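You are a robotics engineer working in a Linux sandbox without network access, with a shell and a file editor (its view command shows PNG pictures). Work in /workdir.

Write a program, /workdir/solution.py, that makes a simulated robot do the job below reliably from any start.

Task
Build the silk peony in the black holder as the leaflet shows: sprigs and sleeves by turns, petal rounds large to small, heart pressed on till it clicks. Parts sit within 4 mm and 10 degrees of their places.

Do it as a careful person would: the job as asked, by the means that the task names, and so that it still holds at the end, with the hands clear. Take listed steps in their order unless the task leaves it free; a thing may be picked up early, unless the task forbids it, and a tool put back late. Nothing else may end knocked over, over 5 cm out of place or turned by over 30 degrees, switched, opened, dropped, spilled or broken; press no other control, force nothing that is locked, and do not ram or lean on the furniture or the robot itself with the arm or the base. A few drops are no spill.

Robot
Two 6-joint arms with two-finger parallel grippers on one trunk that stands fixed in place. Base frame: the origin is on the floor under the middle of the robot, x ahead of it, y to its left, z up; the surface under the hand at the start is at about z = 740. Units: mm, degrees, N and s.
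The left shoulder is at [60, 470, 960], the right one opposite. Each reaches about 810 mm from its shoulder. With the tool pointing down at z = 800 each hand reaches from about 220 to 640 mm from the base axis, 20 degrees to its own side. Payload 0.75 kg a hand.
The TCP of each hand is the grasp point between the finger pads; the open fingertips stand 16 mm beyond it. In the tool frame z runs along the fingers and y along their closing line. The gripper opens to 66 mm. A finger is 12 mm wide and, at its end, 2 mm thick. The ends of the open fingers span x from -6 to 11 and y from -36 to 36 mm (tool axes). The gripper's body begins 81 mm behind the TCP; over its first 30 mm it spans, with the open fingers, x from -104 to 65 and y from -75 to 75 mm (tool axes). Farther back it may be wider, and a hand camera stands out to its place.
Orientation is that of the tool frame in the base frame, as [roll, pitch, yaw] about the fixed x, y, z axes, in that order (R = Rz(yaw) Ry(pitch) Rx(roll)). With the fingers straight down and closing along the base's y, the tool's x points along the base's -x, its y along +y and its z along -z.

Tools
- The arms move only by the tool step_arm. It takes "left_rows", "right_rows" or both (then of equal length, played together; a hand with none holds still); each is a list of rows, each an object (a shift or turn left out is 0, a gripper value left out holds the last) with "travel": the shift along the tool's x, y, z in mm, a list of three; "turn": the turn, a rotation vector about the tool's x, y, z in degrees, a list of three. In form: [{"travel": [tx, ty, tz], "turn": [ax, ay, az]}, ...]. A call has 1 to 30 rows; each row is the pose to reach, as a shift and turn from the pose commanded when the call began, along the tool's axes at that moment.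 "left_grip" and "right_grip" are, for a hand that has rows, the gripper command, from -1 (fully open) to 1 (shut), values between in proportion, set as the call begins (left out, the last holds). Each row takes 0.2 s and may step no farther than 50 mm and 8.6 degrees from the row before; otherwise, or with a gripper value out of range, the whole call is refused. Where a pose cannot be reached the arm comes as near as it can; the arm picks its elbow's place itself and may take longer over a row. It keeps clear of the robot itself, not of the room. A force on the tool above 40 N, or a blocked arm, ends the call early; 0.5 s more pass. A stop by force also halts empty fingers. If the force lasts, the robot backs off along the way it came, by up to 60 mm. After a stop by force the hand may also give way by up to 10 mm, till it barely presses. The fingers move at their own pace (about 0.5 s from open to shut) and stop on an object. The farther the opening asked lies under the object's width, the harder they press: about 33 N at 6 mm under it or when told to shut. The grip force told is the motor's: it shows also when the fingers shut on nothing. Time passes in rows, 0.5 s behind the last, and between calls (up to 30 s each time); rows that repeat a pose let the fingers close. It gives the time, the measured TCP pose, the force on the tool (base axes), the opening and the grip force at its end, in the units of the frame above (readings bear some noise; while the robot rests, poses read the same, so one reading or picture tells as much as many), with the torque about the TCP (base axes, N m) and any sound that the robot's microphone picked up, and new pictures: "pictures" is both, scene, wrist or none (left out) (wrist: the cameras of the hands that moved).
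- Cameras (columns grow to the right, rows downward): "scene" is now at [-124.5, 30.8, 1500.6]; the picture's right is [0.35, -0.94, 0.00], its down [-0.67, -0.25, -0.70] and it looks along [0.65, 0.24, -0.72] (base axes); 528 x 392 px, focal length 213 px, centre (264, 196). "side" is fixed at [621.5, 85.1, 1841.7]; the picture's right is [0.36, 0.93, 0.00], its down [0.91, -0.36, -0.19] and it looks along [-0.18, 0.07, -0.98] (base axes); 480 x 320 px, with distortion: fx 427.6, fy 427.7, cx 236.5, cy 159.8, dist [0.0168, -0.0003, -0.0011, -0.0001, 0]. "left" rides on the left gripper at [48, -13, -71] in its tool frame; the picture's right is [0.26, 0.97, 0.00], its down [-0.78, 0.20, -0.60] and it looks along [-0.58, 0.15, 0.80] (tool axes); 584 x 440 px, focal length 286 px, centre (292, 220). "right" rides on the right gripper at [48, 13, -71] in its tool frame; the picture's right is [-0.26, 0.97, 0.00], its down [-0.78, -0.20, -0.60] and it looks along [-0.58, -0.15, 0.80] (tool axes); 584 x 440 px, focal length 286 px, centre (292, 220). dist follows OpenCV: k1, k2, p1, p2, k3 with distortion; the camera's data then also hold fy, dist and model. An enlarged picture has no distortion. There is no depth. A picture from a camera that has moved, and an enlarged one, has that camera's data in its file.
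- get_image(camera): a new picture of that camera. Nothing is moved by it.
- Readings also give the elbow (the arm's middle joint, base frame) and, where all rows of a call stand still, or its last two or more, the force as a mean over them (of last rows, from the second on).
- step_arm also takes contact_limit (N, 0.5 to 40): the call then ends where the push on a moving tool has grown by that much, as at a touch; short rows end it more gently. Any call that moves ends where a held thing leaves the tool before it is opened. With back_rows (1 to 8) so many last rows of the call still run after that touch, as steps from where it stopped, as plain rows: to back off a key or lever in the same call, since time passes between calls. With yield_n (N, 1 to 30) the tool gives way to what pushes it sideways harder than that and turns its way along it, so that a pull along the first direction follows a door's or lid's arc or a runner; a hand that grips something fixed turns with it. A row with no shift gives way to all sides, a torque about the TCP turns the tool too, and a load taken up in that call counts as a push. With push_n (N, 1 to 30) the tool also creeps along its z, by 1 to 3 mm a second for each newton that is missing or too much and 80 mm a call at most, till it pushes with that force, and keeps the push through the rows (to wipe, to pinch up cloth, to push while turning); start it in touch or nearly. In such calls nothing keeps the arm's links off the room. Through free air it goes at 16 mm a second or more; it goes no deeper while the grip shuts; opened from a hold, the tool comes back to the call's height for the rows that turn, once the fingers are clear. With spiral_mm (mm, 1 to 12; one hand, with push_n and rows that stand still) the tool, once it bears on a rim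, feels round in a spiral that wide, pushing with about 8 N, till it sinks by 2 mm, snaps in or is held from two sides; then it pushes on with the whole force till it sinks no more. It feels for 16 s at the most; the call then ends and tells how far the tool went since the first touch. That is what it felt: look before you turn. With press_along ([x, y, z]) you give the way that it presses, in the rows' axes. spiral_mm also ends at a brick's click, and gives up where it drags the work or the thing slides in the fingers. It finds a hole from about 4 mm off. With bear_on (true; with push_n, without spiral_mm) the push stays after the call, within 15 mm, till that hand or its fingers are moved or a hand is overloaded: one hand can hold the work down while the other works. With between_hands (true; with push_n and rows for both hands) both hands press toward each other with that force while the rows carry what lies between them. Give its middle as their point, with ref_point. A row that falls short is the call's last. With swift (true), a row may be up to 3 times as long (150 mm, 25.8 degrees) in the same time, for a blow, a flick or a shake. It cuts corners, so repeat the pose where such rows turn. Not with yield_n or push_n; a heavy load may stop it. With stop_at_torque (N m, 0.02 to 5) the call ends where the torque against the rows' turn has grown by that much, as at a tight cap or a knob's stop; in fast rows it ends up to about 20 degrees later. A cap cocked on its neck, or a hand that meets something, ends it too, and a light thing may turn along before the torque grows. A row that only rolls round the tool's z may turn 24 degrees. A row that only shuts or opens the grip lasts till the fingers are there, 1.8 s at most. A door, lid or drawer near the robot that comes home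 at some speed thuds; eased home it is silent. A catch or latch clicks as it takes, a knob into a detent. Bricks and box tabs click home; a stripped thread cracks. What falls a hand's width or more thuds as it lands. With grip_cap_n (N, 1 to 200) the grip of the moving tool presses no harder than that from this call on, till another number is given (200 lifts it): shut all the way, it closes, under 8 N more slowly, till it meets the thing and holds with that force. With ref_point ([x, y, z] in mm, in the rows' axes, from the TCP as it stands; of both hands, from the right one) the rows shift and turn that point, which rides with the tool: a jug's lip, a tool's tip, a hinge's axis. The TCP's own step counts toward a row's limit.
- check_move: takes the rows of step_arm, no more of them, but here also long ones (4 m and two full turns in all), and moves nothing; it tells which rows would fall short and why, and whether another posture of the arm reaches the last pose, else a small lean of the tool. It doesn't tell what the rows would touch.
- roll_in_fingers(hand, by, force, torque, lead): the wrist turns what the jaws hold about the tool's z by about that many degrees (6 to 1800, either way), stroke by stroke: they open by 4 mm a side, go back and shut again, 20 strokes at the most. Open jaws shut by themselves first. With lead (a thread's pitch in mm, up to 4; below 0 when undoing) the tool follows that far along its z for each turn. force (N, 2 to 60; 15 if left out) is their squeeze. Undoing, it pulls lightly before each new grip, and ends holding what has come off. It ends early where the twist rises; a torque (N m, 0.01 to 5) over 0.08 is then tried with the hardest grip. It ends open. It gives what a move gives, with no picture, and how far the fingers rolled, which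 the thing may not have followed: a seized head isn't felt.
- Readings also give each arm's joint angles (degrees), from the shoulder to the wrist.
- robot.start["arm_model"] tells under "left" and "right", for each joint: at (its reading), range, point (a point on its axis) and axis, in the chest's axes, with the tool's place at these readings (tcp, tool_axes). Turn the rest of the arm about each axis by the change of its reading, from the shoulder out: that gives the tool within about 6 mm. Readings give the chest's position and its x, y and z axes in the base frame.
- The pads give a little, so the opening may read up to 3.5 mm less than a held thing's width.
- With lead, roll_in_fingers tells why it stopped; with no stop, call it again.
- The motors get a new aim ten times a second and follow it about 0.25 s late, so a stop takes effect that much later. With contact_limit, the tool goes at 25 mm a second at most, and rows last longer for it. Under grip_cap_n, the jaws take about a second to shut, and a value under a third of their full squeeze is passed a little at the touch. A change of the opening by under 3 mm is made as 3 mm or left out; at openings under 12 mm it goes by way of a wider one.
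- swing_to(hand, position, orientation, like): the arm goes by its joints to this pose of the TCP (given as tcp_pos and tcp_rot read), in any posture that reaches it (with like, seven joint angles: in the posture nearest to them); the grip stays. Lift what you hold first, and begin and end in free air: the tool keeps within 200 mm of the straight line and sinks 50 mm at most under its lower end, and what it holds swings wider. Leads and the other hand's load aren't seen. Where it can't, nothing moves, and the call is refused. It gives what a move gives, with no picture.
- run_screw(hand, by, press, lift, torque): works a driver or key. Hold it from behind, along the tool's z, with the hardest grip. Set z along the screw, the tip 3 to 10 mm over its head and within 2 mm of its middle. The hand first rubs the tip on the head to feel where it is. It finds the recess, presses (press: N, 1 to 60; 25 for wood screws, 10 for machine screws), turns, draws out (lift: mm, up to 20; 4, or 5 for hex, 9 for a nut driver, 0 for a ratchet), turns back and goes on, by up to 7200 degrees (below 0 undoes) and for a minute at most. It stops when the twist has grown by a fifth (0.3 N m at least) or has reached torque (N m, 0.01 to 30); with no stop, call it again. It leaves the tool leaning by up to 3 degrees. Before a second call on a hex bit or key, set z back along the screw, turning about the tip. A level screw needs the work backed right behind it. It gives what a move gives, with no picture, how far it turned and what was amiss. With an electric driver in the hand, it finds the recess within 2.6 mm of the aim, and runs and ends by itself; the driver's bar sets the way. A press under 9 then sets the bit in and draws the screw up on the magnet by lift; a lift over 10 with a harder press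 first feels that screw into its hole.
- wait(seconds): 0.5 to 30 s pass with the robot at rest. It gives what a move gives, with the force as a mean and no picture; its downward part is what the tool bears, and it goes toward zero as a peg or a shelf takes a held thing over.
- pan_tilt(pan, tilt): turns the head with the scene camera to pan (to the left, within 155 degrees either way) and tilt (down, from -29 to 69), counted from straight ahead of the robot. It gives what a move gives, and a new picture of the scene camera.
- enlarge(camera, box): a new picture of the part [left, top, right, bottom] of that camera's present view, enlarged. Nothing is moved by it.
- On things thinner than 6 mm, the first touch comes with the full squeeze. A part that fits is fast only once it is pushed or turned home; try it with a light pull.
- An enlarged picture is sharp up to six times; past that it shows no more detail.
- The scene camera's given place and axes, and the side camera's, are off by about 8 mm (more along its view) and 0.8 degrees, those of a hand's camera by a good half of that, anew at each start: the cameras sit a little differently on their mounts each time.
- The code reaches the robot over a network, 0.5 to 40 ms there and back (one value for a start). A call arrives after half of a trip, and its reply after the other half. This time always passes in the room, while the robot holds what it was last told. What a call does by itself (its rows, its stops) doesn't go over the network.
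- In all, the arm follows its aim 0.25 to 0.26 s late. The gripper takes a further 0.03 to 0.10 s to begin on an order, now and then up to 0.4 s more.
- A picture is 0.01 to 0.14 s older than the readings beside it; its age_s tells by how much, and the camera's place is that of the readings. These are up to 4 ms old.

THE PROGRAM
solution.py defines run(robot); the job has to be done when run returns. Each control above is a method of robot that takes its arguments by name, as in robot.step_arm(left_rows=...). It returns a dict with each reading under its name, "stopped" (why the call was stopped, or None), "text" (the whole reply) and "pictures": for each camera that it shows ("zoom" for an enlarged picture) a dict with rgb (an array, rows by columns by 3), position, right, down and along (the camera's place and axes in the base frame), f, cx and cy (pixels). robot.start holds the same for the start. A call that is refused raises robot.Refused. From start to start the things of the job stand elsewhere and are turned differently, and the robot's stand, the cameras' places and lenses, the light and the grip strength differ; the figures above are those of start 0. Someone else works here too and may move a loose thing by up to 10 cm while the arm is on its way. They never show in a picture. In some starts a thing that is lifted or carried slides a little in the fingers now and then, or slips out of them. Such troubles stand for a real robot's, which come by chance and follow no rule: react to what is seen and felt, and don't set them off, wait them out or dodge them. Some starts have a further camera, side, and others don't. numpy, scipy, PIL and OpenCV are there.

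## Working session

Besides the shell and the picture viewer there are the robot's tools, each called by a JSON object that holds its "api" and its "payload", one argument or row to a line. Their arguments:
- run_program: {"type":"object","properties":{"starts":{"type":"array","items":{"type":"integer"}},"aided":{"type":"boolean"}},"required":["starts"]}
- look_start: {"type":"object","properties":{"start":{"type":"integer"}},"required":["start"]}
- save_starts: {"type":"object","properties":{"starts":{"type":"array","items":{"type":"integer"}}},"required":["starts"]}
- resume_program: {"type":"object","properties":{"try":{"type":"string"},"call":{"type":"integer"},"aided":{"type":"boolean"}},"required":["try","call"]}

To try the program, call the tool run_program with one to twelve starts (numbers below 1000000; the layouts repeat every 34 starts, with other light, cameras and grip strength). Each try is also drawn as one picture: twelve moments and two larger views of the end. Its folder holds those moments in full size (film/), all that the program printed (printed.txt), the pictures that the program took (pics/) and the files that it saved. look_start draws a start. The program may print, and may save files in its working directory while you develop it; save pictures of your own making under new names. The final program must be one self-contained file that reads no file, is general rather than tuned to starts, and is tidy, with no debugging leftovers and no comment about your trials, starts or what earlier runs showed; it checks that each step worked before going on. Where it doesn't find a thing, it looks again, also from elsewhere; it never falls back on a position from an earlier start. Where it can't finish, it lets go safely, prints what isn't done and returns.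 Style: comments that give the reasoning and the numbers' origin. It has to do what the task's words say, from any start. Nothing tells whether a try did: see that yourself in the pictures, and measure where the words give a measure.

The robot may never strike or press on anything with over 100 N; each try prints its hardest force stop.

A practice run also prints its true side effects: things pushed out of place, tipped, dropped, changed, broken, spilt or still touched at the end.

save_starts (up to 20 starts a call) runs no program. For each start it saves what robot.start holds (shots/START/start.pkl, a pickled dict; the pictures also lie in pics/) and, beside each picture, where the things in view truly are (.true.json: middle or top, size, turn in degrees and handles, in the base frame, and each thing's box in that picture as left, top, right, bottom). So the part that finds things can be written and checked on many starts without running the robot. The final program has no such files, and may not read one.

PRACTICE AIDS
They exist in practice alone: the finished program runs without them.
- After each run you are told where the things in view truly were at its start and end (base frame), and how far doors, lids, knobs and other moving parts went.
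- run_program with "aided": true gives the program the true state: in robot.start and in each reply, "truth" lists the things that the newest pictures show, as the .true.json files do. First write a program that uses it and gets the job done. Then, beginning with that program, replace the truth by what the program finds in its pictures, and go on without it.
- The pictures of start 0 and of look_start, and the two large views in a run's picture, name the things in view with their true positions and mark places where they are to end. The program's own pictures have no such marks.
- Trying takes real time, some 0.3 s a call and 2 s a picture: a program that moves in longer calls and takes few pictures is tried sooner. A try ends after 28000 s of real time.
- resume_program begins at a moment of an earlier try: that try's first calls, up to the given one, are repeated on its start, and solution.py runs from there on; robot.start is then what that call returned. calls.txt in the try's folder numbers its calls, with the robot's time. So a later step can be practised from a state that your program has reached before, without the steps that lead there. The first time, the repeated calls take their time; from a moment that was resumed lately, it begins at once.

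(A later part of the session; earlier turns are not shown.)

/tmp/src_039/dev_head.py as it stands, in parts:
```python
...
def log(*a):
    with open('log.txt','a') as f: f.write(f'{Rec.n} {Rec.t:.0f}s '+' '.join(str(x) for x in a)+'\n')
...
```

{"api": "run_program", "payload": {
  "starts": [5,22,2,11,1,31]
}}

```text
start 5: the program ran to its end; ended at 1628 s after 1154 calls; force stops 0; side effects: peony stamens is still touched; picture: runs/042_start5/film.png
truly, at the start (base frame, mm): stem holder middle [493.0, 100.0, 760.0], turned 69.0 degrees; flower stem middle [302.0, 209.0, 757.0], turned 179.0 degrees; leaf sprig middle [394.0, -190.0, 746.0], turned -90.0 degrees; stem sleeve middle [325.0, 62.0, 751.0], turned 164.0 degrees; leaf sprig middle [450.0, -192.0, 746.0], turned -94.0 degrees; stem sleeve middle [284.0, -46.0, 751.0], turned -44.0 degrees; leaf sprig middle [594.0, -199.0, 746.0], turned -70.0 degrees; stem sleeve middle [274.0, -251.0, 751.0], turned -12.0 degrees; calyx middle [419.0, -311.0, 746.0], turned -42.0 degrees; petal round middle [713.0, 428.0, 747.0], turned 82.0 degrees; petal round middle [428.0, 322.0, 751.0], turned -49.0 degrees; petal round middle [446.0, 511.0, 754.0], turned 47.0 degrees; petal round middle [590.0, 253.0, 754.0], turned -70.0 degrees; petal round middle [577.0, -48.0, 753.0], turned -75.0 degrees; petal round middle [399.0, -36.0, 752.0], turned -4.0 degrees; petal round middle [471.0, -62.0, 750.0], turned 115.0 degrees
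truly, at the end (base frame, mm): stem holder middle [493.0, 100.0, 760.0], turned 69.0 degrees; flower stem middle [493.0, 100.0, 868.0], turned -77.0 degrees; leaf sprig middle [493.0, 100.0, 818.0], turned -38.0 degrees; stem sleeve middle [493.0, 100.0, 832.0], turned -180.0 degrees; leaf sprig middle [493.0, 100.0, 849.0], turned -158.0 degrees; stem sleeve middle [494.0, 101.0, 863.0], turned -2.0 degrees; leaf sprig middle [494.0, 100.0, 879.0], turned -99.0 degrees; stem sleeve middle [493.0, 100.0, 893.0], turned -23.0 degrees; calyx middle [493.0, 100.0, 910.0], turned 53.0 degrees; petal round middle [493.0, 100.0, 923.0], turned 43.0 degrees; petal round middle [493.0, 101.0, 935.0], turned -66.0 degrees; petal round middle [493.0, 100.0, 945.0], turned 1.0 degrees; petal round middle [493.0, 101.0, 953.0], turned -86.0 degrees; petal round middle [493.0, 101.0, 959.0], turned -57.0 degrees; petal round middle [493.0, 101.0, 965.0], turned -4.0 degrees; petal round middle [493.0, 101.0, 971.0], turned 117.0 degrees

start 22: the program ran to its end; ended at 1245 s after 942 calls; force stops 0; side effects: none; picture: runs/042_start22/film.png
truly, at the start (base frame, mm): stem holder middle [501.0, 142.0, 760.0], turned -81.0 degrees; flower stem middle [358.0, 202.0, 757.0], turned 180.0 degrees; leaf sprig middle [450.0, -138.0, 746.0], turned -89.0 degrees; stem sleeve middle [411.0, -58.0, 751.0], turned 152.0 degrees; leaf sprig middle [514.0, -154.0, 746.0], turned -85.0 degrees; stem sleeve middle [404.0, -107.0, 751.0], turned 179.0 degrees; leaf sprig middle [605.0, -195.0, 746.0], turned 55.0 degrees; stem sleeve middle [405.0, -248.0, 751.0], turned -49.0 degrees; calyx middle [453.0, -321.0, 746.0], turned 95.0 degrees; petal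 round middle [751.0, 465.0, 747.0], turned 52.0 degrees; petal round middle [497.0, 308.0, 751.0], turned -73.0 degrees; petal round middle [385.0, 462.0, 754.0], turned 131.0 degrees; petal round middle [663.0, 191.0, 754.0], turned 11.0 degrees; petal round middle [631.0, 9.0, 753.0], turned 117.0 degrees; petal round middle [444.0, 26.0, 752.0], turned -35.0 degrees; petal round middle [533.0, -1.0, 750.0], turned 142.0 degrees
truly, at the end (base frame, mm): stem holder middle [500.0, 144.0, 760.0], turned -83.0 degrees; flower stem middle [500.0, 144.0, 868.0], turned -75.0 degrees; leaf sprig middle [501.0, 143.0, 818.0], turned 142.0 degrees; stem sleeve middle [500.0, 143.0, 832.0], turned 167.0 degrees; leaf sprig middle [501.0, 143.0, 849.0], turned 22.0 degrees; stem sleeve middle [501.0, 144.0, 863.0], turned -155.0 degrees; leaf sprig middle [501.0, 144.0, 879.0], turned 98.0 degrees; stem sleeve middle [500.0, 144.0, 893.0], turned -17.0 degrees; calyx middle [501.0, 144.0, 910.0], turned 138.0 degrees; petal round middle [500.0, 144.0, 923.0], turned 17.0 degrees; petal round middle [500.0, 144.0, 935.0], turned -89.0 degrees; petal round middle [500.0, 144.0, 945.0], turned 122.0 degrees; petal round middle [501.0, 144.0, 953.0], turned 36.0 degrees; petal round middle [652.0, -2.0, 753.0], turned 160.0 degrees; petal round middle [435.0, 40.0, 752.0], turned -39.0 degrees; petal round middle [533.0, -1.0, 750.0], turned 142.0 degrees

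start 2: the program ran to its end; ended at 481 s after 352 calls; force stops 0; side effects: none; picture: runs/042_start2/film.png
truly, at the start (base frame, mm): stem holder middle [520.0, 38.0, 760.0], turned 12.0 degrees; flower stem middle [299.0, 177.0, 757.0], turned -175.0 degrees; leaf sprig middle [395.0, -233.0, 746.0], turned -104.0 degrees; stem sleeve middle [289.0, -112.0, 759.0], turned 36.0 degrees; leaf sprig middle [464.0, -257.0, 746.0], turned -94.0 degrees; stem sleeve middle [330.0, -140.0, 745.0], turned 90.0 degrees; leaf sprig middle [530.0, -243.0, 746.0], turned -94.0 degrees; stem sleeve middle [322.0, -356.0, 751.0], turned 168.0 degrees; calyx middle [601.0, -247.0, 746.0], turned 167.0 degrees; petal round middle [637.0, 402.0, 747.0], turned -135.0 degrees; petal round middle [413.0, 229.0, 751.0], turned -62.0 degrees; petal round middle [399.0, 401.0, 754.0], turned 23.0 degrees; petal round middle [554.0, 214.0, 754.0], turned -7.0 degrees; petal round middle [571.0, -114.0, 753.0], turned 10.0 degrees; petal round middle [403.0, 17.0, 752.0], turned -49.0 degrees; petal round middle [450.0, -77.0, 750.0], turned 127.0 degrees
truly, at the end (base frame, mm): stem holder middle [520.0, 38.0, 760.0], turned 12.0 degrees; flower stem middle [520.0, 39.0, 868.0], turned -83.0 degrees; leaf sprig middle [520.0, 38.0, 818.0], turned -44.0 degrees; stem sleeve middle [521.0, 39.0, 832.0], turned 74.0 degrees; leaf sprig middle [331.0, 15.0, 746.0], turned -80.0 degrees; stem sleeve middle [330.0, -140.0, 745.0], turned 90.0 degrees; leaf sprig middle [530.0, -243.0, 746.0], turned -94.0 degrees; stem sleeve middle [322.0, -356.0, 751.0], turned 168.0 degrees; calyx middle [601.0, -247.0, 746.0], turned 167.0 degrees; petal round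 middle [637.0, 402.0, 747.0], turned -135.0 degrees; petal round middle [413.0, 229.0, 751.0], turned -62.0 degrees; petal round middle [399.0, 401.0, 754.0], turned 23.0 degrees; petal round middle [554.0, 214.0, 754.0], turned -7.0 degrees; petal round middle [571.0, -114.0, 753.0], turned 10.0 degrees; petal round middle [403.0, 17.0, 752.0], turned -49.0 degrees; petal round middle [450.0, -77.0, 750.0], turned 127.0 degrees

start 11: the program ran to its end; ended at 1905 s after 1367 calls; force stops 0; side effects: peony heart is still touched; picture: runs/042_start11/film.png
truly, at the start (base frame, mm): stem holder middle [455.0, 14.0, 760.0], turned 0.0 degrees; flower stem middle [297.0, 137.0, 757.0], turned -178.0 degrees; leaf sprig middle [393.0, -245.0, 746.0], turned -90.0 degrees; stem sleeve middle [441.0, 87.0, 751.0], turned 168.0 degrees; leaf sprig middle [459.0, -280.0, 746.0], turned -95.0 degrees; stem sleeve middle [355.0, -180.0, 751.0], turned -14.0 degrees; leaf sprig middle [577.0, -277.0, 746.0], turned 126.0 degrees; stem sleeve middle [269.0, -360.0, 751.0], turned 133.0 degrees; calyx middle [361.0, -351.0, 746.0], turned 104.0 degrees; petal round middle [589.0, 400.0, 747.0], turned -179.0 degrees; petal round middle [433.0, 197.0, 751.0], turned 25.0 degrees; petal round middle [389.0, 363.0, 754.0], turned -115.0 degrees; petal round middle [614.0, 264.0, 754.0], turned 22.0 degrees; petal round middle [574.0, -20.0, 753.0], turned -85.0 degrees; petal round middle [414.0, -110.0, 752.0], turned -134.0 degrees; petal round middle [529.0, -118.0, 750.0], turned 33.0 degrees
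truly, at the end (base frame, mm): stem holder middle [455.0, 14.0, 760.0], turned 0.0 degrees; flower stem middle [455.0, 14.0, 868.0], turned -88.0 degrees; leaf sprig middle [455.0, 14.0, 818.0], turned -47.0 degrees; leaf sprig middle [455.0, 14.0, 849.0], turned -174.0 degrees; stem sleeve middle [455.0, 14.0, 832.0], turned 19.0 degrees; leaf sprig middle [456.0, 14.0, 879.0], turned -114.0 degrees; stem sleeve middle [454.0, 14.0, 893.0], turned 167.0 degrees; calyx middle [455.0, 13.0, 910.0], turned -170.0 degrees; petal round middle [455.0, 14.0, 923.0], turned 141.0 degrees; petal round middle [455.0, 14.0, 935.0], turned 36.0 degrees; petal round middle [455.0, 14.0, 945.0], turned -117.0 degrees; petal round middle [455.0, 13.0, 953.0], turned -7.0 degrees; petal round middle [455.0, 13.0, 959.0], turned -66.0 degrees; petal round middle [455.0, 14.0, 965.0], turned -114.0 degrees; petal round middle [455.0, 14.0, 971.0], turned 47.0 degrees; stamen ring middle [456.0, 14.0, 976.0], turned 19.0 degrees

start 1: the program ran to its end; ended at 1715 s after 1239 calls; force stops 0; side effects: peony stamens is still touched; picture: runs/042_start1/film.png
truly, at the start (base frame, mm): stem holder middle [510.0, 136.0, 760.0], turned -111.0 degrees; flower stem middle [344.0, 223.0, 757.0], turned 177.0 degrees; leaf sprig middle [451.0, -192.0, 746.0], turned -89.0 degrees; stem sleeve middle [413.0, 84.0, 751.0], turned -35.0 degrees; leaf sprig middle [516.0, -160.0, 746.0], turned 98.0 degrees; stem sleeve middle [451.0, -75.0, 751.0], turned 2.0 degrees; leaf sprig middle [621.0, -186.0, 746.0], turned -88.0 degrees; stem sleeve middle [395.0, -293.0, 751.0], turned -55.0 degrees; calyx middle [470.0, -295.0, 746.0], turned -174.0 degrees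; petal round middle [704.0, 463.0, 747.0], turned -134.0 degrees; petal round middle [473.0, 309.0, 751.0], turned -87.0 degrees; petal round middle [516.0, 472.0, 754.0], turned -66.0 degrees; petal round middle [614.0, 268.0, 754.0], turned -10.0 degrees; petal round middle [641.0, -38.0, 753.0], turned 52.0 degrees; petal round middle [445.0, 6.0, 752.0], turned -20.0 degrees; petal round middle [527.0, 14.0, 750.0], turned 42.0 degrees
truly, at the end (base frame, mm): stem holder middle [510.0, 136.0, 760.0], turned -111.0 degrees; flower stem middle [510.0, 136.0, 868.0], turned -78.0 degrees; leaf sprig middle [510.0, 136.0, 818.0], turned -40.0 degrees; stem sleeve middle [509.0, 136.0, 832.0], turned -24.0 degrees; leaf sprig middle [510.0, 136.0, 849.0], turned 20.0 degrees; stem sleeve middle [510.0, 136.0, 863.0], turned 21.0 degrees; leaf sprig middle [510.0, 136.0, 879.0], turned -93.0 degrees; stem sleeve middle [510.0, 136.0, 893.0], turned 5.0 degrees; calyx middle [510.0, 137.0, 910.0], turned -126.0 degrees; petal round middle [510.0, 136.0, 923.0], turned -170.0 degrees; petal round middle [510.0, 135.0, 935.0], turned -103.0 degrees; petal round middle [510.0, 136.0, 945.0], turned -104.0 degrees; petal round middle [510.0, 136.0, 953.0], turned -13.0 degrees; petal round middle [510.0, 136.0, 959.0], turned 86.0 degrees; petal round middle [510.0, 136.0, 965.0], turned -67.0 degrees; petal round middle [510.0, 136.0, 971.0], turned 31.0 degrees

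start 31: the program ran to its end; ended at 501 s after 361 calls; force stops 0; side effects: none; picture: runs/042_start31/film.png
truly, at the start (base frame, mm): stem holder middle [527.0, -9.0, 760.0], turned -177.0 degrees; flower stem middle [308.0, 52.0, 757.0], turned 180.0 degrees; leaf sprig middle [400.0, -384.0, 746.0], turned -92.0 degrees; stem sleeve middle [426.0, -136.0, 751.0], turned 28.0 degrees; leaf sprig middle [471.0, -333.0, 746.0], turned -86.0 degrees; stem sleeve middle [390.0, -185.0, 751.0], turned -13.0 degrees; leaf sprig middle [539.0, -371.0, 746.0], turned -94.0 degrees; stem sleeve middle [272.0, -476.0, 751.0], turned 77.0 degrees; calyx middle [658.0, -310.0, 746.0], turned -99.0 degrees; petal round middle [622.0, 317.0, 747.0], turned -150.0 degrees; petal round middle [422.0, 173.0, 751.0], turned -84.0 degrees; petal round middle [376.0, 307.0, 754.0], turned 79.0 degrees; petal round middle [557.0, 150.0, 754.0], turned -18.0 degrees; petal round middle [574.0, -180.0, 753.0], turned 3.0 degrees; petal round middle [424.0, -5.0, 752.0], turned 179.0 degrees; petal round middle [491.0, -117.0, 750.0], turned 93.0 degrees
truly, at the end (base frame, mm): stem holder middle [527.0, -9.0, 760.0], turned -177.0 degrees; flower stem middle [526.0, -9.0, 868.0], turned -82.0 degrees; leaf sprig middle [358.0, 50.0, 746.0], turned -92.0 degrees; stem sleeve middle [527.0, -9.0, 832.0], turned 20.0 degrees; leaf sprig middle [526.0, -9.0, 818.0], turned -47.0 degrees; stem sleeve middle [390.0, -185.0, 751.0], turned -13.0 degrees; leaf sprig middle [539.0, -371.0, 746.0], turned -94.0 degrees; stem sleeve middle [272.0, -476.0, 751.0], turned 77.0 degrees; calyx middle [658.0, -310.0, 746.0], turned -99.0 degrees; petal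 round middle [622.0, 317.0, 747.0], turned -150.0 degrees; petal round middle [422.0, 173.0, 751.0], turned -84.0 degrees; petal round middle [376.0, 307.0, 754.0], turned 79.0 degrees; petal round middle [557.0, 150.0, 754.0], turned -18.0 degrees; petal round middle [574.0, -180.0, 753.0], turned 3.0 degrees; petal round middle [424.0, -5.0, 752.0], turned 179.0 degrees; petal round middle [491.0, -117.0, 750.0], turned 93.0 degrees
```

```bash
cd /workdir; cat > tools/s.sh <<'EOF'
# summary of a batch
cd /workdir; for d in runs/$1_*; do echo "== $d: $(grep -c gripped $d/log.txt) grips, last $(grep confirm $d/log.txt | tail -1 | cut -d' ' -f4-)"; grep -E "TROUBLE|Error|Trouble:|DONE|click|SHORT|NOT" $d/log.txt | grep -v 'raise ' | cut -c1-${3:-150} | tail -n ${2:-8}; done
EOF
sh tools/s.sh 042
```

```text
== runs/042_start1: 28 grips, last ('round', 42) 15.0
934 1292s TROUBLE the 56 mm petal round was not gripped
1103 1533s TROUBLE the place for the stamen is not in sight
1124 1562s TROUBLE the place for the stamen is not in sight
1171 1623s TROUBLE the place for the stamen is not in sight
1192 1651s TROUBLE the place for the stamen is not in sight
1239 1715s TROUBLE the place for the stamen is not in sight
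<run_path>.Trouble: the place for the stamen is not in sight
== runs/042_start11: 31 grips, last ('stamen', 0) 18.0
1234 1731s TROUBLE the place for the heart is not in sight
1255 1761s TROUBLE the place for the heart is not in sight
1302 1818s TROUBLE the place for the heart is not in sight
1323 1849s TROUBLE the place for the heart is not in sight
1367 1905s TROUBLE the place for the heart is not in sight
<run_path>.Trouble: the place for the heart is not in sight
== runs/042_start2: 5 grips, last ('sleeve', 0) 14.5
280 410s TROUBLE the sprig is not where it was
298 428s TROUBLE the sprig is not where it was
316 446s TROUBLE the sprig is not where it was
334 463s TROUBLE the sprig is not where it was
352 481s TROUBLE the sprig is not where it was
<run_path>.Trouble: the sprig is not where it was
== runs/042_start22: 19 grips, last ('round', 84) 12.5
345 467s TROUBLE the sprig was not gripped
898 1231s TROUBLE the 70 mm petal round cannot be reached
909 1233s TROUBLE the 70 mm petal round cannot be reached
920 1237s TROUBLE the 70 mm petal round cannot be reached
931 1241s TROUBLE the 70 mm petal round cannot be reached
942 1245s TROUBLE the 70 mm petal round cannot be reached
<run_path>.Trouble: the 70 mm petal round cannot be reached
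== runs/042_start31: 7 grips, last ('sleeve', 0) 15.5
288 421s TROUBLE the sprig was not gripped
307 441s TROUBLE the sprig is not where it was
325 461s TROUBLE the sprig is not where it was
343 481s TROUBLE the sprig is not where it was
361 501s TROUBLE the sprig is not where it was
<run_path>.Trouble: the sprig is not where it was
== runs/042_start5: 26 grips, last ('round', 42) 15.0
1022 1451s TROUBLE the place for the stamen is not in sight
1043 1481s TROUBLE the place for the stamen is not in sight
1088 1540s TROUBLE the place for the stamen is not in sight
1109 1570s TROUBLE the place for the stamen is not in sight
1154 1628s TROUBLE the place for the stamen is not in sight
<run_path>.Trouble: the place for the stamen is not in sight
```

```bash
cd /workdir && ls && ls src dev tools && wc -l src/* && sh tools/s.sh 042
```

```text
__pycache__
dev
pics
runs
shots
solution.py
src
start0
states
tools
view
dev:
calfit.py
calfit2.py
e1.py
e10.py
e11.py
e12.py
e13.py
e14.py
e15.py
e2.py
e3.py
e4.py
e5.py
e6.py
e7.py
e8.py
e9.py
f1.py
f2.py
f3.py
kin.py
lib0.py
lib1.py
lib2.py
lib3.py

src:
10_base.py
20_arm.py
30_survey.py
35_close.py
40_calibrate.py
50_room.py
70_job.py
80_flower.py
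dev_head.py

tools:
b.sh
b2.sh
data.py
dry.py
dry.sh
ed.py
env.py
l.sh
mkstate.py
mont.py
pics.py
plot.py
replay.py
s.sh
steps.py
tcal.py
tend.py
tout.py
tplan.py
tport.py
truth.py
tside.py
tsurvey.py
  112 src/10_base.py
  206 src/20_arm.py
  264 src/30_survey.py
  111 src/35_close.py
   79 src/40_calibrate.py
  166 src/50_room.py
  331 src/70_job.py
  317 src/80_flower.py
   26 src/dev_head.py
 1612 total
== runs/042_start1: 28 grips, last ('round', 42) 15.0
934 1292s TROUBLE the 56 mm petal round was not gripped
1103 1533s TROUBLE the place for the stamen is not in sight
1124 1562s TROUBLE the place for the stamen is not in sight
1171 1623s TROUBLE the place for the stamen is not in sight
1192 1651s TROUBLE the place for the stamen is not in sight
1239 1715s TROUBLE the place for the stamen is not in sight
<run_path>.Trouble: the place for the stamen is not in sight
== runs/042_start11: 31 grips, last ('stamen', 0) 18.0
1234 1731s TROUBLE the place for the heart is not in sight
1255 1761s TROUBLE the place for the heart is not in sight
1302 1818s TROUBLE the place for the heart is not in sight
1323 1849s TROUBLE the place for the heart is not in sight
1367 1905s TROUBLE the place for the heart is not in sight
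<run_path>.Trouble: the place for the heart is not in sight
== runs/042_start2: 5 grips, last ('sleeve', 0) 14.5
280 410s TROUBLE the sprig is not where it was
298 428s TROUBLE the sprig is not where it was
316 446s TROUBLE the sprig is not where it was
334 463s TROUBLE the sprig is not where it was
352 481s TROUBLE the sprig is not where it was
<run_path>.Trouble: the sprig is not where it was
== runs/042_start22: 19 grips, last ('round', 84) 12.5
345 467s TROUBLE the sprig was not gripped
898 1231s TROUBLE the 70 mm petal round cannot be reached
909 1233s TROUBLE the 70 mm petal round cannot be reached
920 1237s TROUBLE the 70 mm petal round cannot be reached
931 1241s TROUBLE the 70 mm petal round cannot be reached
942 1245s TROUBLE the 70 mm petal round cannot be reached
<run_path>.Trouble: the 70 mm petal round cannot be reached
== runs/042_start31: 7 grips, last ('sleeve', 0) 15.5
288 421s TROUBLE the sprig was not gripped
307 441s TROUBLE the sprig is not where it was
325 461s TROUBLE the sprig is not where it was
343 481s TROUBLE the sprig is not where it was
361 501s TROUBLE the sprig is not where it was
<run_path>.Trouble: the sprig is not where it was
== runs/042_start5: 26 grips, last ('round', 42) 15.0
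1022 1451s TROUBLE the place for the stamen is not in sight
1043 1481s TROUBLE the place for the stamen is not in sight
1088 1540s TROUBLE the place for the stamen is not in sight
1109 1570s TROUBLE the place for the stamen is not in sight
1154 1628s TROUBLE the place for the stamen is not in sight
<run_path>.Trouble: the place for the stamen is not in sight
```

```bash
cd /workdir && cat src/10_base.py src/20_arm.py
```

```text
import copy
import itertools
import re

import cv2
import numpy as np
from scipy import ndimage
from scipy.optimize import least_squares
from scipy.spatial import cKDTree
from scipy.spatial.transform import Rotation

TABLE = 740.0
UP = np.array([0.0, 0.0, 1.0])


class Trouble(Exception):
    """A step that could not be done; the text says which and why."""


# ------------------------------------------------------------------ geometry

def turn(vector):
    """Rotation matrix (or matrices) of a rotation vector in degrees."""
    return Rotation.from_rotvec(np.array(vector, float), degrees=True).as_matrix()


def turn_of(matrix):
    return Rotation.from_matrix(matrix).as_rotvec(degrees=True)


def norm(vector):
    return np.linalg.norm(vector, axis=-1)


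def unit(vector):
    return np.asarray(vector, float) / norm(vector)[..., None]


def heading(azimuth):
    return np.array([np.cos(np.radians(azimuth)), np.sin(np.radians(azimuth)), 0.0])


def azimuth_of(vector):
    return np.degrees(np.arctan2(vector[1], vector[0]))


def wrap(angle, period=360.0):
    return (angle + period / 2) % period - period / 2


def at_height(point, z):
    return np.array([point[0], point[1], z], float)


def lean(yaw, tilt):
    """Tool axes with the fingers down and leaning toward the azimuth yaw, the hand camera behind them."""
    return turn([0, 0, yaw]) @ turn([0, -tilt, 0]) @ np.diag([-1.0, 1.0, -1.0])


# ---------------------------------------------------------------- kinematics
# Link lengths and joint ranges are those of robot.start["arm_model"]; the third of its seven joints is locked.

SHOULDER = {"left": np.array([60.0, 470.0, 960.0]), "right": np.array([60.0, -470.0, 960.0])}
MIRROR = {"left": -1.0, "right": 1.0}
UPPER_ARM = np.array([60.0, 0.0, 300.0])
FOREARM, HAND = 300.0, 200.0
FLANGE = np.array([[0, 0, 1.0], [0, 1, 0], [-1, 0, 0]])
# The elbow is straight at 11 degrees; 22 costs only 3 mm of reach and leaves room to correct.
JOINT_LOW = np.array([-165.0, -95.0, 22.0, -160.0, -100.0, -160.0])
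JOINT_HIGH = np.array([165.0, 67.0, 160.0, 160.0, 120.0, 160.0])


def about(axis, angle):
    """Rotation matrices about a coordinate axis, for an array of angles."""
    cos, sin = np.cos(np.radians(angle)), np.sin(np.radians(angle))
    i, j = (axis + 1) % 3, (axis + 2) % 3
    matrix = np.zeros(np.shape(angle) + (3, 3))
    matrix[..., axis, axis] = 1
    matrix[..., i, i] = matrix[..., j, j] = cos
    matrix[..., i, j], matrix[..., j, i] = -sin, sin
    return matrix


def forward(side, joints):
    """TCP, tool axes, wrist and elbow for one set of joint angles or for an array of them."""
    q, mirror = np.moveaxis(np.asarray(joints, float), -1, 0), MIRROR[side]
    axes = about(2, mirror * q[0]) @ about(1, q[1])
    elbow = SHOULDER[side] + axes @ UPPER_ARM
    axes = axes @ about(1, q[2] - 90)
    wrist = elbow + FOREARM * axes[..., 0]
    axes = axes @ about(0, mirror * q[3]) @ about(1, q[4]) @ about(0, mirror * q[5])
    return wrist + HAND * axes[..., 0], axes @ FLANGE, wrist, elbow


def inverse(side, tcp, axes, near=None):
    """Joint angles, elbow up; the wrist is bent down unless near asks otherwise. Too far gives a straight elbow."""
    mirror, upper = MIRROR[side], norm(UPPER_ARM)
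    wrist = tcp - HAND * axes[:, 2] - SHOULDER[side]
    waist = azimuth_of(wrist)
    bend = np.arccos(np.clip((wrist @ wrist - upper ** 2 - FOREARM ** 2) / (2 * upper * FOREARM), -1, 1))
    kink = np.arctan2(UPPER_ARM[0], UPPER_ARM[2])
    inner = np.arctan2(FOREARM * np.sin(bend), upper + FOREARM * np.cos(bend))
    shoulder = np.degrees(np.arctan2(norm(wrist[:2]), wrist[2]) - inner - kink)
    elbow = np.degrees(bend + kink)
    rest = (about(2, waist) @ about(1, shoulder + elbow - 90)).T @ axes @ FLANGE.T
    roll, pitch, spin = np.degrees([np.arctan2(rest[1, 0], -rest[2, 0]), np.arccos(np.clip(rest[0, 0], -1, 1)),
                                    np.arctan2(rest[0, 1], rest[0, 2])])
    plain = np.array([mirror * waist, shoulder, elbow, mirror * roll, pitch, mirror * spin])
    flipped = np.r_[plain[:3], wrap(plain[3] + 180), -pitch, wrap(plain[5] + 180)]
    if near is not None and norm(flipped - near) < norm(plain - near):
        return flipped
    return plain


# ------------------------------------------------------------------ pictures

class View:
    """A picture with the best known place of its camera."""

    def __init__(self, picture, place, axes):
        self.covered, self.joints = None, 0     # of a hand's camera: mask of the fingers, and the arm's joint angles
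        self.rgb, self.focal = picture["rgb"], picture["f"]
        self.centre = np.array([picture["cx"], picture["cy"]]) - 0.5     # pixel middles count from 0
        self.place, self.axes = place, axes
        self.size = np.array(self.rgb.shape[1::-1])

    def depth(self, points):
        return (points - self.place) @ self.axes[:, 2]

    def pixel(self, points):
        local = (np.asarray(points, float) - self.place) @ self.axes
        return self.centre + self.focal * local[..., :2] / np.maximum(local[..., 2:], 1.0)

    def ray(self, pixel):
        flat = (np.asarray(pixel, float) - self.centre) / self.focal
        return unit(np.concatenate([flat, np.ones_like(flat[..., :1])], -1) @ self.axes.T)

    def on_level(self, pixel, z):
        ray = self.ray(pixel)
        return self.place + ray * ((z - self.place[2]) / ray[..., 2:])

    def clear(self, pixel):
        return 1 if self.covered is None else 1 - cv2.remap(self.covered.astype(np.uint8), pixel, None, cv2.INTER_NEAREST)

    def shows(self, points, margin=0):
        pixel = self.pixel(points)
        return ((pixel >= margin) & (pixel <= self.size - 1 - margin)).all(-1)


def told_pose(picture):
    axes = np.array([picture["right"], picture["down"], picture["along"]], float).T
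    return np.array(picture["position"], float), Rotation.from_matrix(axes).as_matrix()


def enlarge_box(view, point, width):
    """A box of the picture's own shape round point, about width mm wide there; six times is the sharp limit."""
    half = view.size / 2 * np.clip(width * view.focal / view.depth(point) / view.size[0], 1 / 6, 1)
    middle = np.clip(view.pixel(point), half, view.size - half)
    return [int(round(v)) for v in np.r_[middle - half, middle + half]]


# ---------------------------------------------------------------------- arms

def true_chain(side, joints, errors):
    """forward() with the arm's errors: six joint offsets, then the shift and the turn of its foot."""
    tcp, axes, wrist, elbow = forward(side, joints + errors[:6])
    foot, shoulder = turn(errors[9:12]), SHOULDER[side]
    tcp, wrist, elbow = ((point - shoulder) @ foot.T + shoulder + errors[6:9] for point in (tcp, wrist, elbow))
    return tcp, foot @ axes, wrist, elbow


class Link:
    """The robot, and its last reply that had readings."""

    def __init__(self, robot):
        self.robot, self.reply = robot, robot.start

    def move(self, control, **arguments):
        self.reply = getattr(self.robot, control)(**arguments)
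        return self.reply


class Arm:
    """One arm. Poses in and out are true ones; errors (see calibrate) leads from the readings to them."""

    def __init__(self, link, side):
        self.link, self.robot, self.side = link, link.robot, side
        self.errors = np.zeros(18)          # 12 for true_chain, then the shift and turn of the camera on the hand
        self.command = self.read()          # rows count from the commanded pose, so it is followed here
        self.load = np.zeros((0, 3))        # points on what the hand holds, in tool axes
        self.white = self.covered = self.corners = None     # see calibrate
        tcp, axes = self.command
        place, camera = told_pose(self.robot.start["pictures"][side])
        self.mount = axes.T @ (place - tcp), axes.T @ camera

    def value(self, name):
        return self.link.reply[f"{self.side}_{name}"]

    def read(self):
        angles = Rotation.from_euler("xyz", self.value("tcp_rot"), degrees=True)
        return np.array(self.value("tcp_pos"), float), angles.as_matrix()

    def joints(self, pose=None):
        """Joint angles of a read pose, which is told more finely than the angles are."""
        return inverse(self.side, *(pose or self.read()), np.delete(self.value("joint angles"), 2))

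    def pose(self):
        return true_chain(self.side, self.joints(), self.errors)[:2]

    def point(self, offset):
        tcp, axes = self.pose()
        return tcp + axes @ offset

    def outward(self, point):
        return heading(azimuth_of(point - SHOULDER[self.side]))

    def opening(self):
        return self.value("gripper_width")

    def solve(self, tcp, axes):
        """The joint readings for a true pose; None if it is out of reach or the wrist would be nearly straight."""
        foot, shoulder = turn(self.errors[9:12]), SHOULDER[self.side]
        tcp = foot.T @ (tcp - self.errors[6:9] - shoulder) + shoulder
        joints = inverse(self.side, tcp, foot.T @ axes) - self.errors[:6]
        return joints if (joints > JOINT_LOW).all() and (joints < JOINT_HIGH).all() and joints[4] > 12 else None

    def camera_on_hand(self, errors):
        return self.mount[0] + errors[12:15], turn(errors[15:18]) @ self.mount[1]

    def camera(self, joints, errors=None):
        errors = self.errors if errors is None else errors
        (tcp, axes), (place, turned) = true_chain(self.side, joints, errors)[:2], self.camera_on_hand(errors)
        return tcp + axes @ place, axes @ turned

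    def sees(self, joints, points):
        """Whether the camera would show all the points in that posture, none behind a finger."""
        picture, fingers = self.robot.start["pictures"][self.side], finger_points(self.opening())
        view, hand = View(picture, *self.camera(joints)), View(picture, *self.camera_on_hand(self.errors))
        outlines = [cv2.convexHull(hand.pixel(fingers[way * fingers[:, 1] > 0]).astype(np.float32)) for way in (-1, 1)]
        return view.shows(points).all() and all(cv2.pointPolygonTest(outline, pixel.tolist(), True) < -2
                                                for outline in outlines for pixel in view.pixel(points))

    def view(self, picture):
        place, camera = told_pose(picture)
        axes = camera @ self.mount[1].T
        joints = self.joints((place - axes @ self.mount[0], axes))
        view = View(picture, *self.camera(joints))
        view.joints = joints
        return view

    def look(self, point=None, width=None):
        """A new picture of the hand's camera; with point and width, enlarged to that many mm round the point."""
        if point is None:
            return self.view(self.robot.get_image(camera=self.side)["pictures"][self.side])
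        whole = View(self.robot.start["pictures"][self.side], *self.camera(self.joints()))
        return self.view(self.robot.enlarge(camera=self.side, box=enlarge_box(whole, point, width))["pictures"]["zoom"])

    def play(self, poses, grip=None, **options):
        """Command these read poses, one a row."""
        for first in range(0, len(poses), 30):
            (tcp, axes), rows = self.command, poses[first:first + 30]
            options[f"{self.side}_rows"] = [{"travel": (axes.T @ (p - tcp)).tolist(), "turn": turn_of(axes.T @ a).tolist()} for p, a in rows]
            if grip is not None:
                options[f"{self.side}_grip"] = grip
            reply = self.link.move("step_arm", **options)
            short = re.search(r"out of reach[^:]*: row ([\d, ]+)", reply["text"])
            if short: log("SHORT", len(rows), re.search(r"out of reach.*", reply["text"])[0])
            if reply["stopped"] or short and str(len(rows)) in re.findall(r"\d+", short[1]):
                self.command = self.read()
                raise Trouble(f"the {self.side} arm stopped short: {reply['stopped'] or 'out of reach'}")
            self.command = rows[-1]

    def settle(self):
        """After a stop the commanded pose is known only roughly; a move to an absolute pose makes it exact again."""
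        tcp, axes = self.read()
        self.link.move("swing_to", hand=self.side, position=(tcp + 5 * UP).tolist(), orientation=self.value("tcp_rot"),
                       like=self.value("joint angles"))
        self.command = tcp + 5 * UP, axes

    def follow(self, corners, pace=40):
        """Go straight in joint space through the corners, at most pace mm and 7 degrees a row, easing in and out."""
        corners = np.array([self.joints(self.command), *corners])
        fine = np.concatenate([np.linspace(a, b, 40) for a, b in zip(corners, corners[1:])])
        tcp, axes = forward(self.side, fine)[:2]
        steps = np.maximum(norm(np.diff(tcp, axis=0)) / pace, norm(turn_of(axes[:-1].transpose(0, 2, 1) @ axes[1:])) / 7)
        along = np.r_[0, np.cumsum(steps)]
        speeds = np.r_[0.3, 0.6, np.ones(int(max(0, np.ceil(along[-1] - 1.9)))), 0.6, 0.3, 0.1]
        marks = np.cumsum(speeds) / speeds.sum() * along[-1]
        rows = np.stack([np.interp(marks, along, column) for column in fine.T], -1)
        self.play(list(zip(*forward(self.side, rows)[:2])))

    def shift(self, travel, rotation=(0, 0, 0), pace=10, **options):
        """Move the command by a shift and a turn (base axes), never to where the elbow would be straight."""
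        tcp, axes = self.command
        travel, rotation = np.asarray(travel, float), np.asarray(rotation, float)
        count = int(max(1, np.ceil(norm(travel) / pace), np.ceil(norm(rotation) / 5)))
        poses = []
        for part in np.arange(1, count + 1) / count:
            place, turned = tcp + travel * part, turn(rotation * part) @ axes
            wrist = place - HAND * turned[:, 2] - SHOULDER[self.side]
            poses.append((place - unit(wrist) * max(0, norm(wrist) - 605), turned))
        self.play(poses, **options)

    def leave(self, travel):
        """Move by travel from where the tool is, whatever lead the command has built up."""
        self.shift(travel + (self.read()[0] - self.command[0]) * UP, pace=14)

    def set_opening(self, width, **options):
        self.play([self.command], grip=1 - width / 33, **options)

    def approach(self, offset, point, axes=None, **options):
        """Shift the command by what the tool point offset still lacks to point; the joints' lag carries over."""
        tcp, now = self.pose()
        axes = now if axes is None else axes
        self.shift(point - tcp - axes @ offset, turn_of(axes @ now.T), **options)
        return point - self.point(offset)
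```

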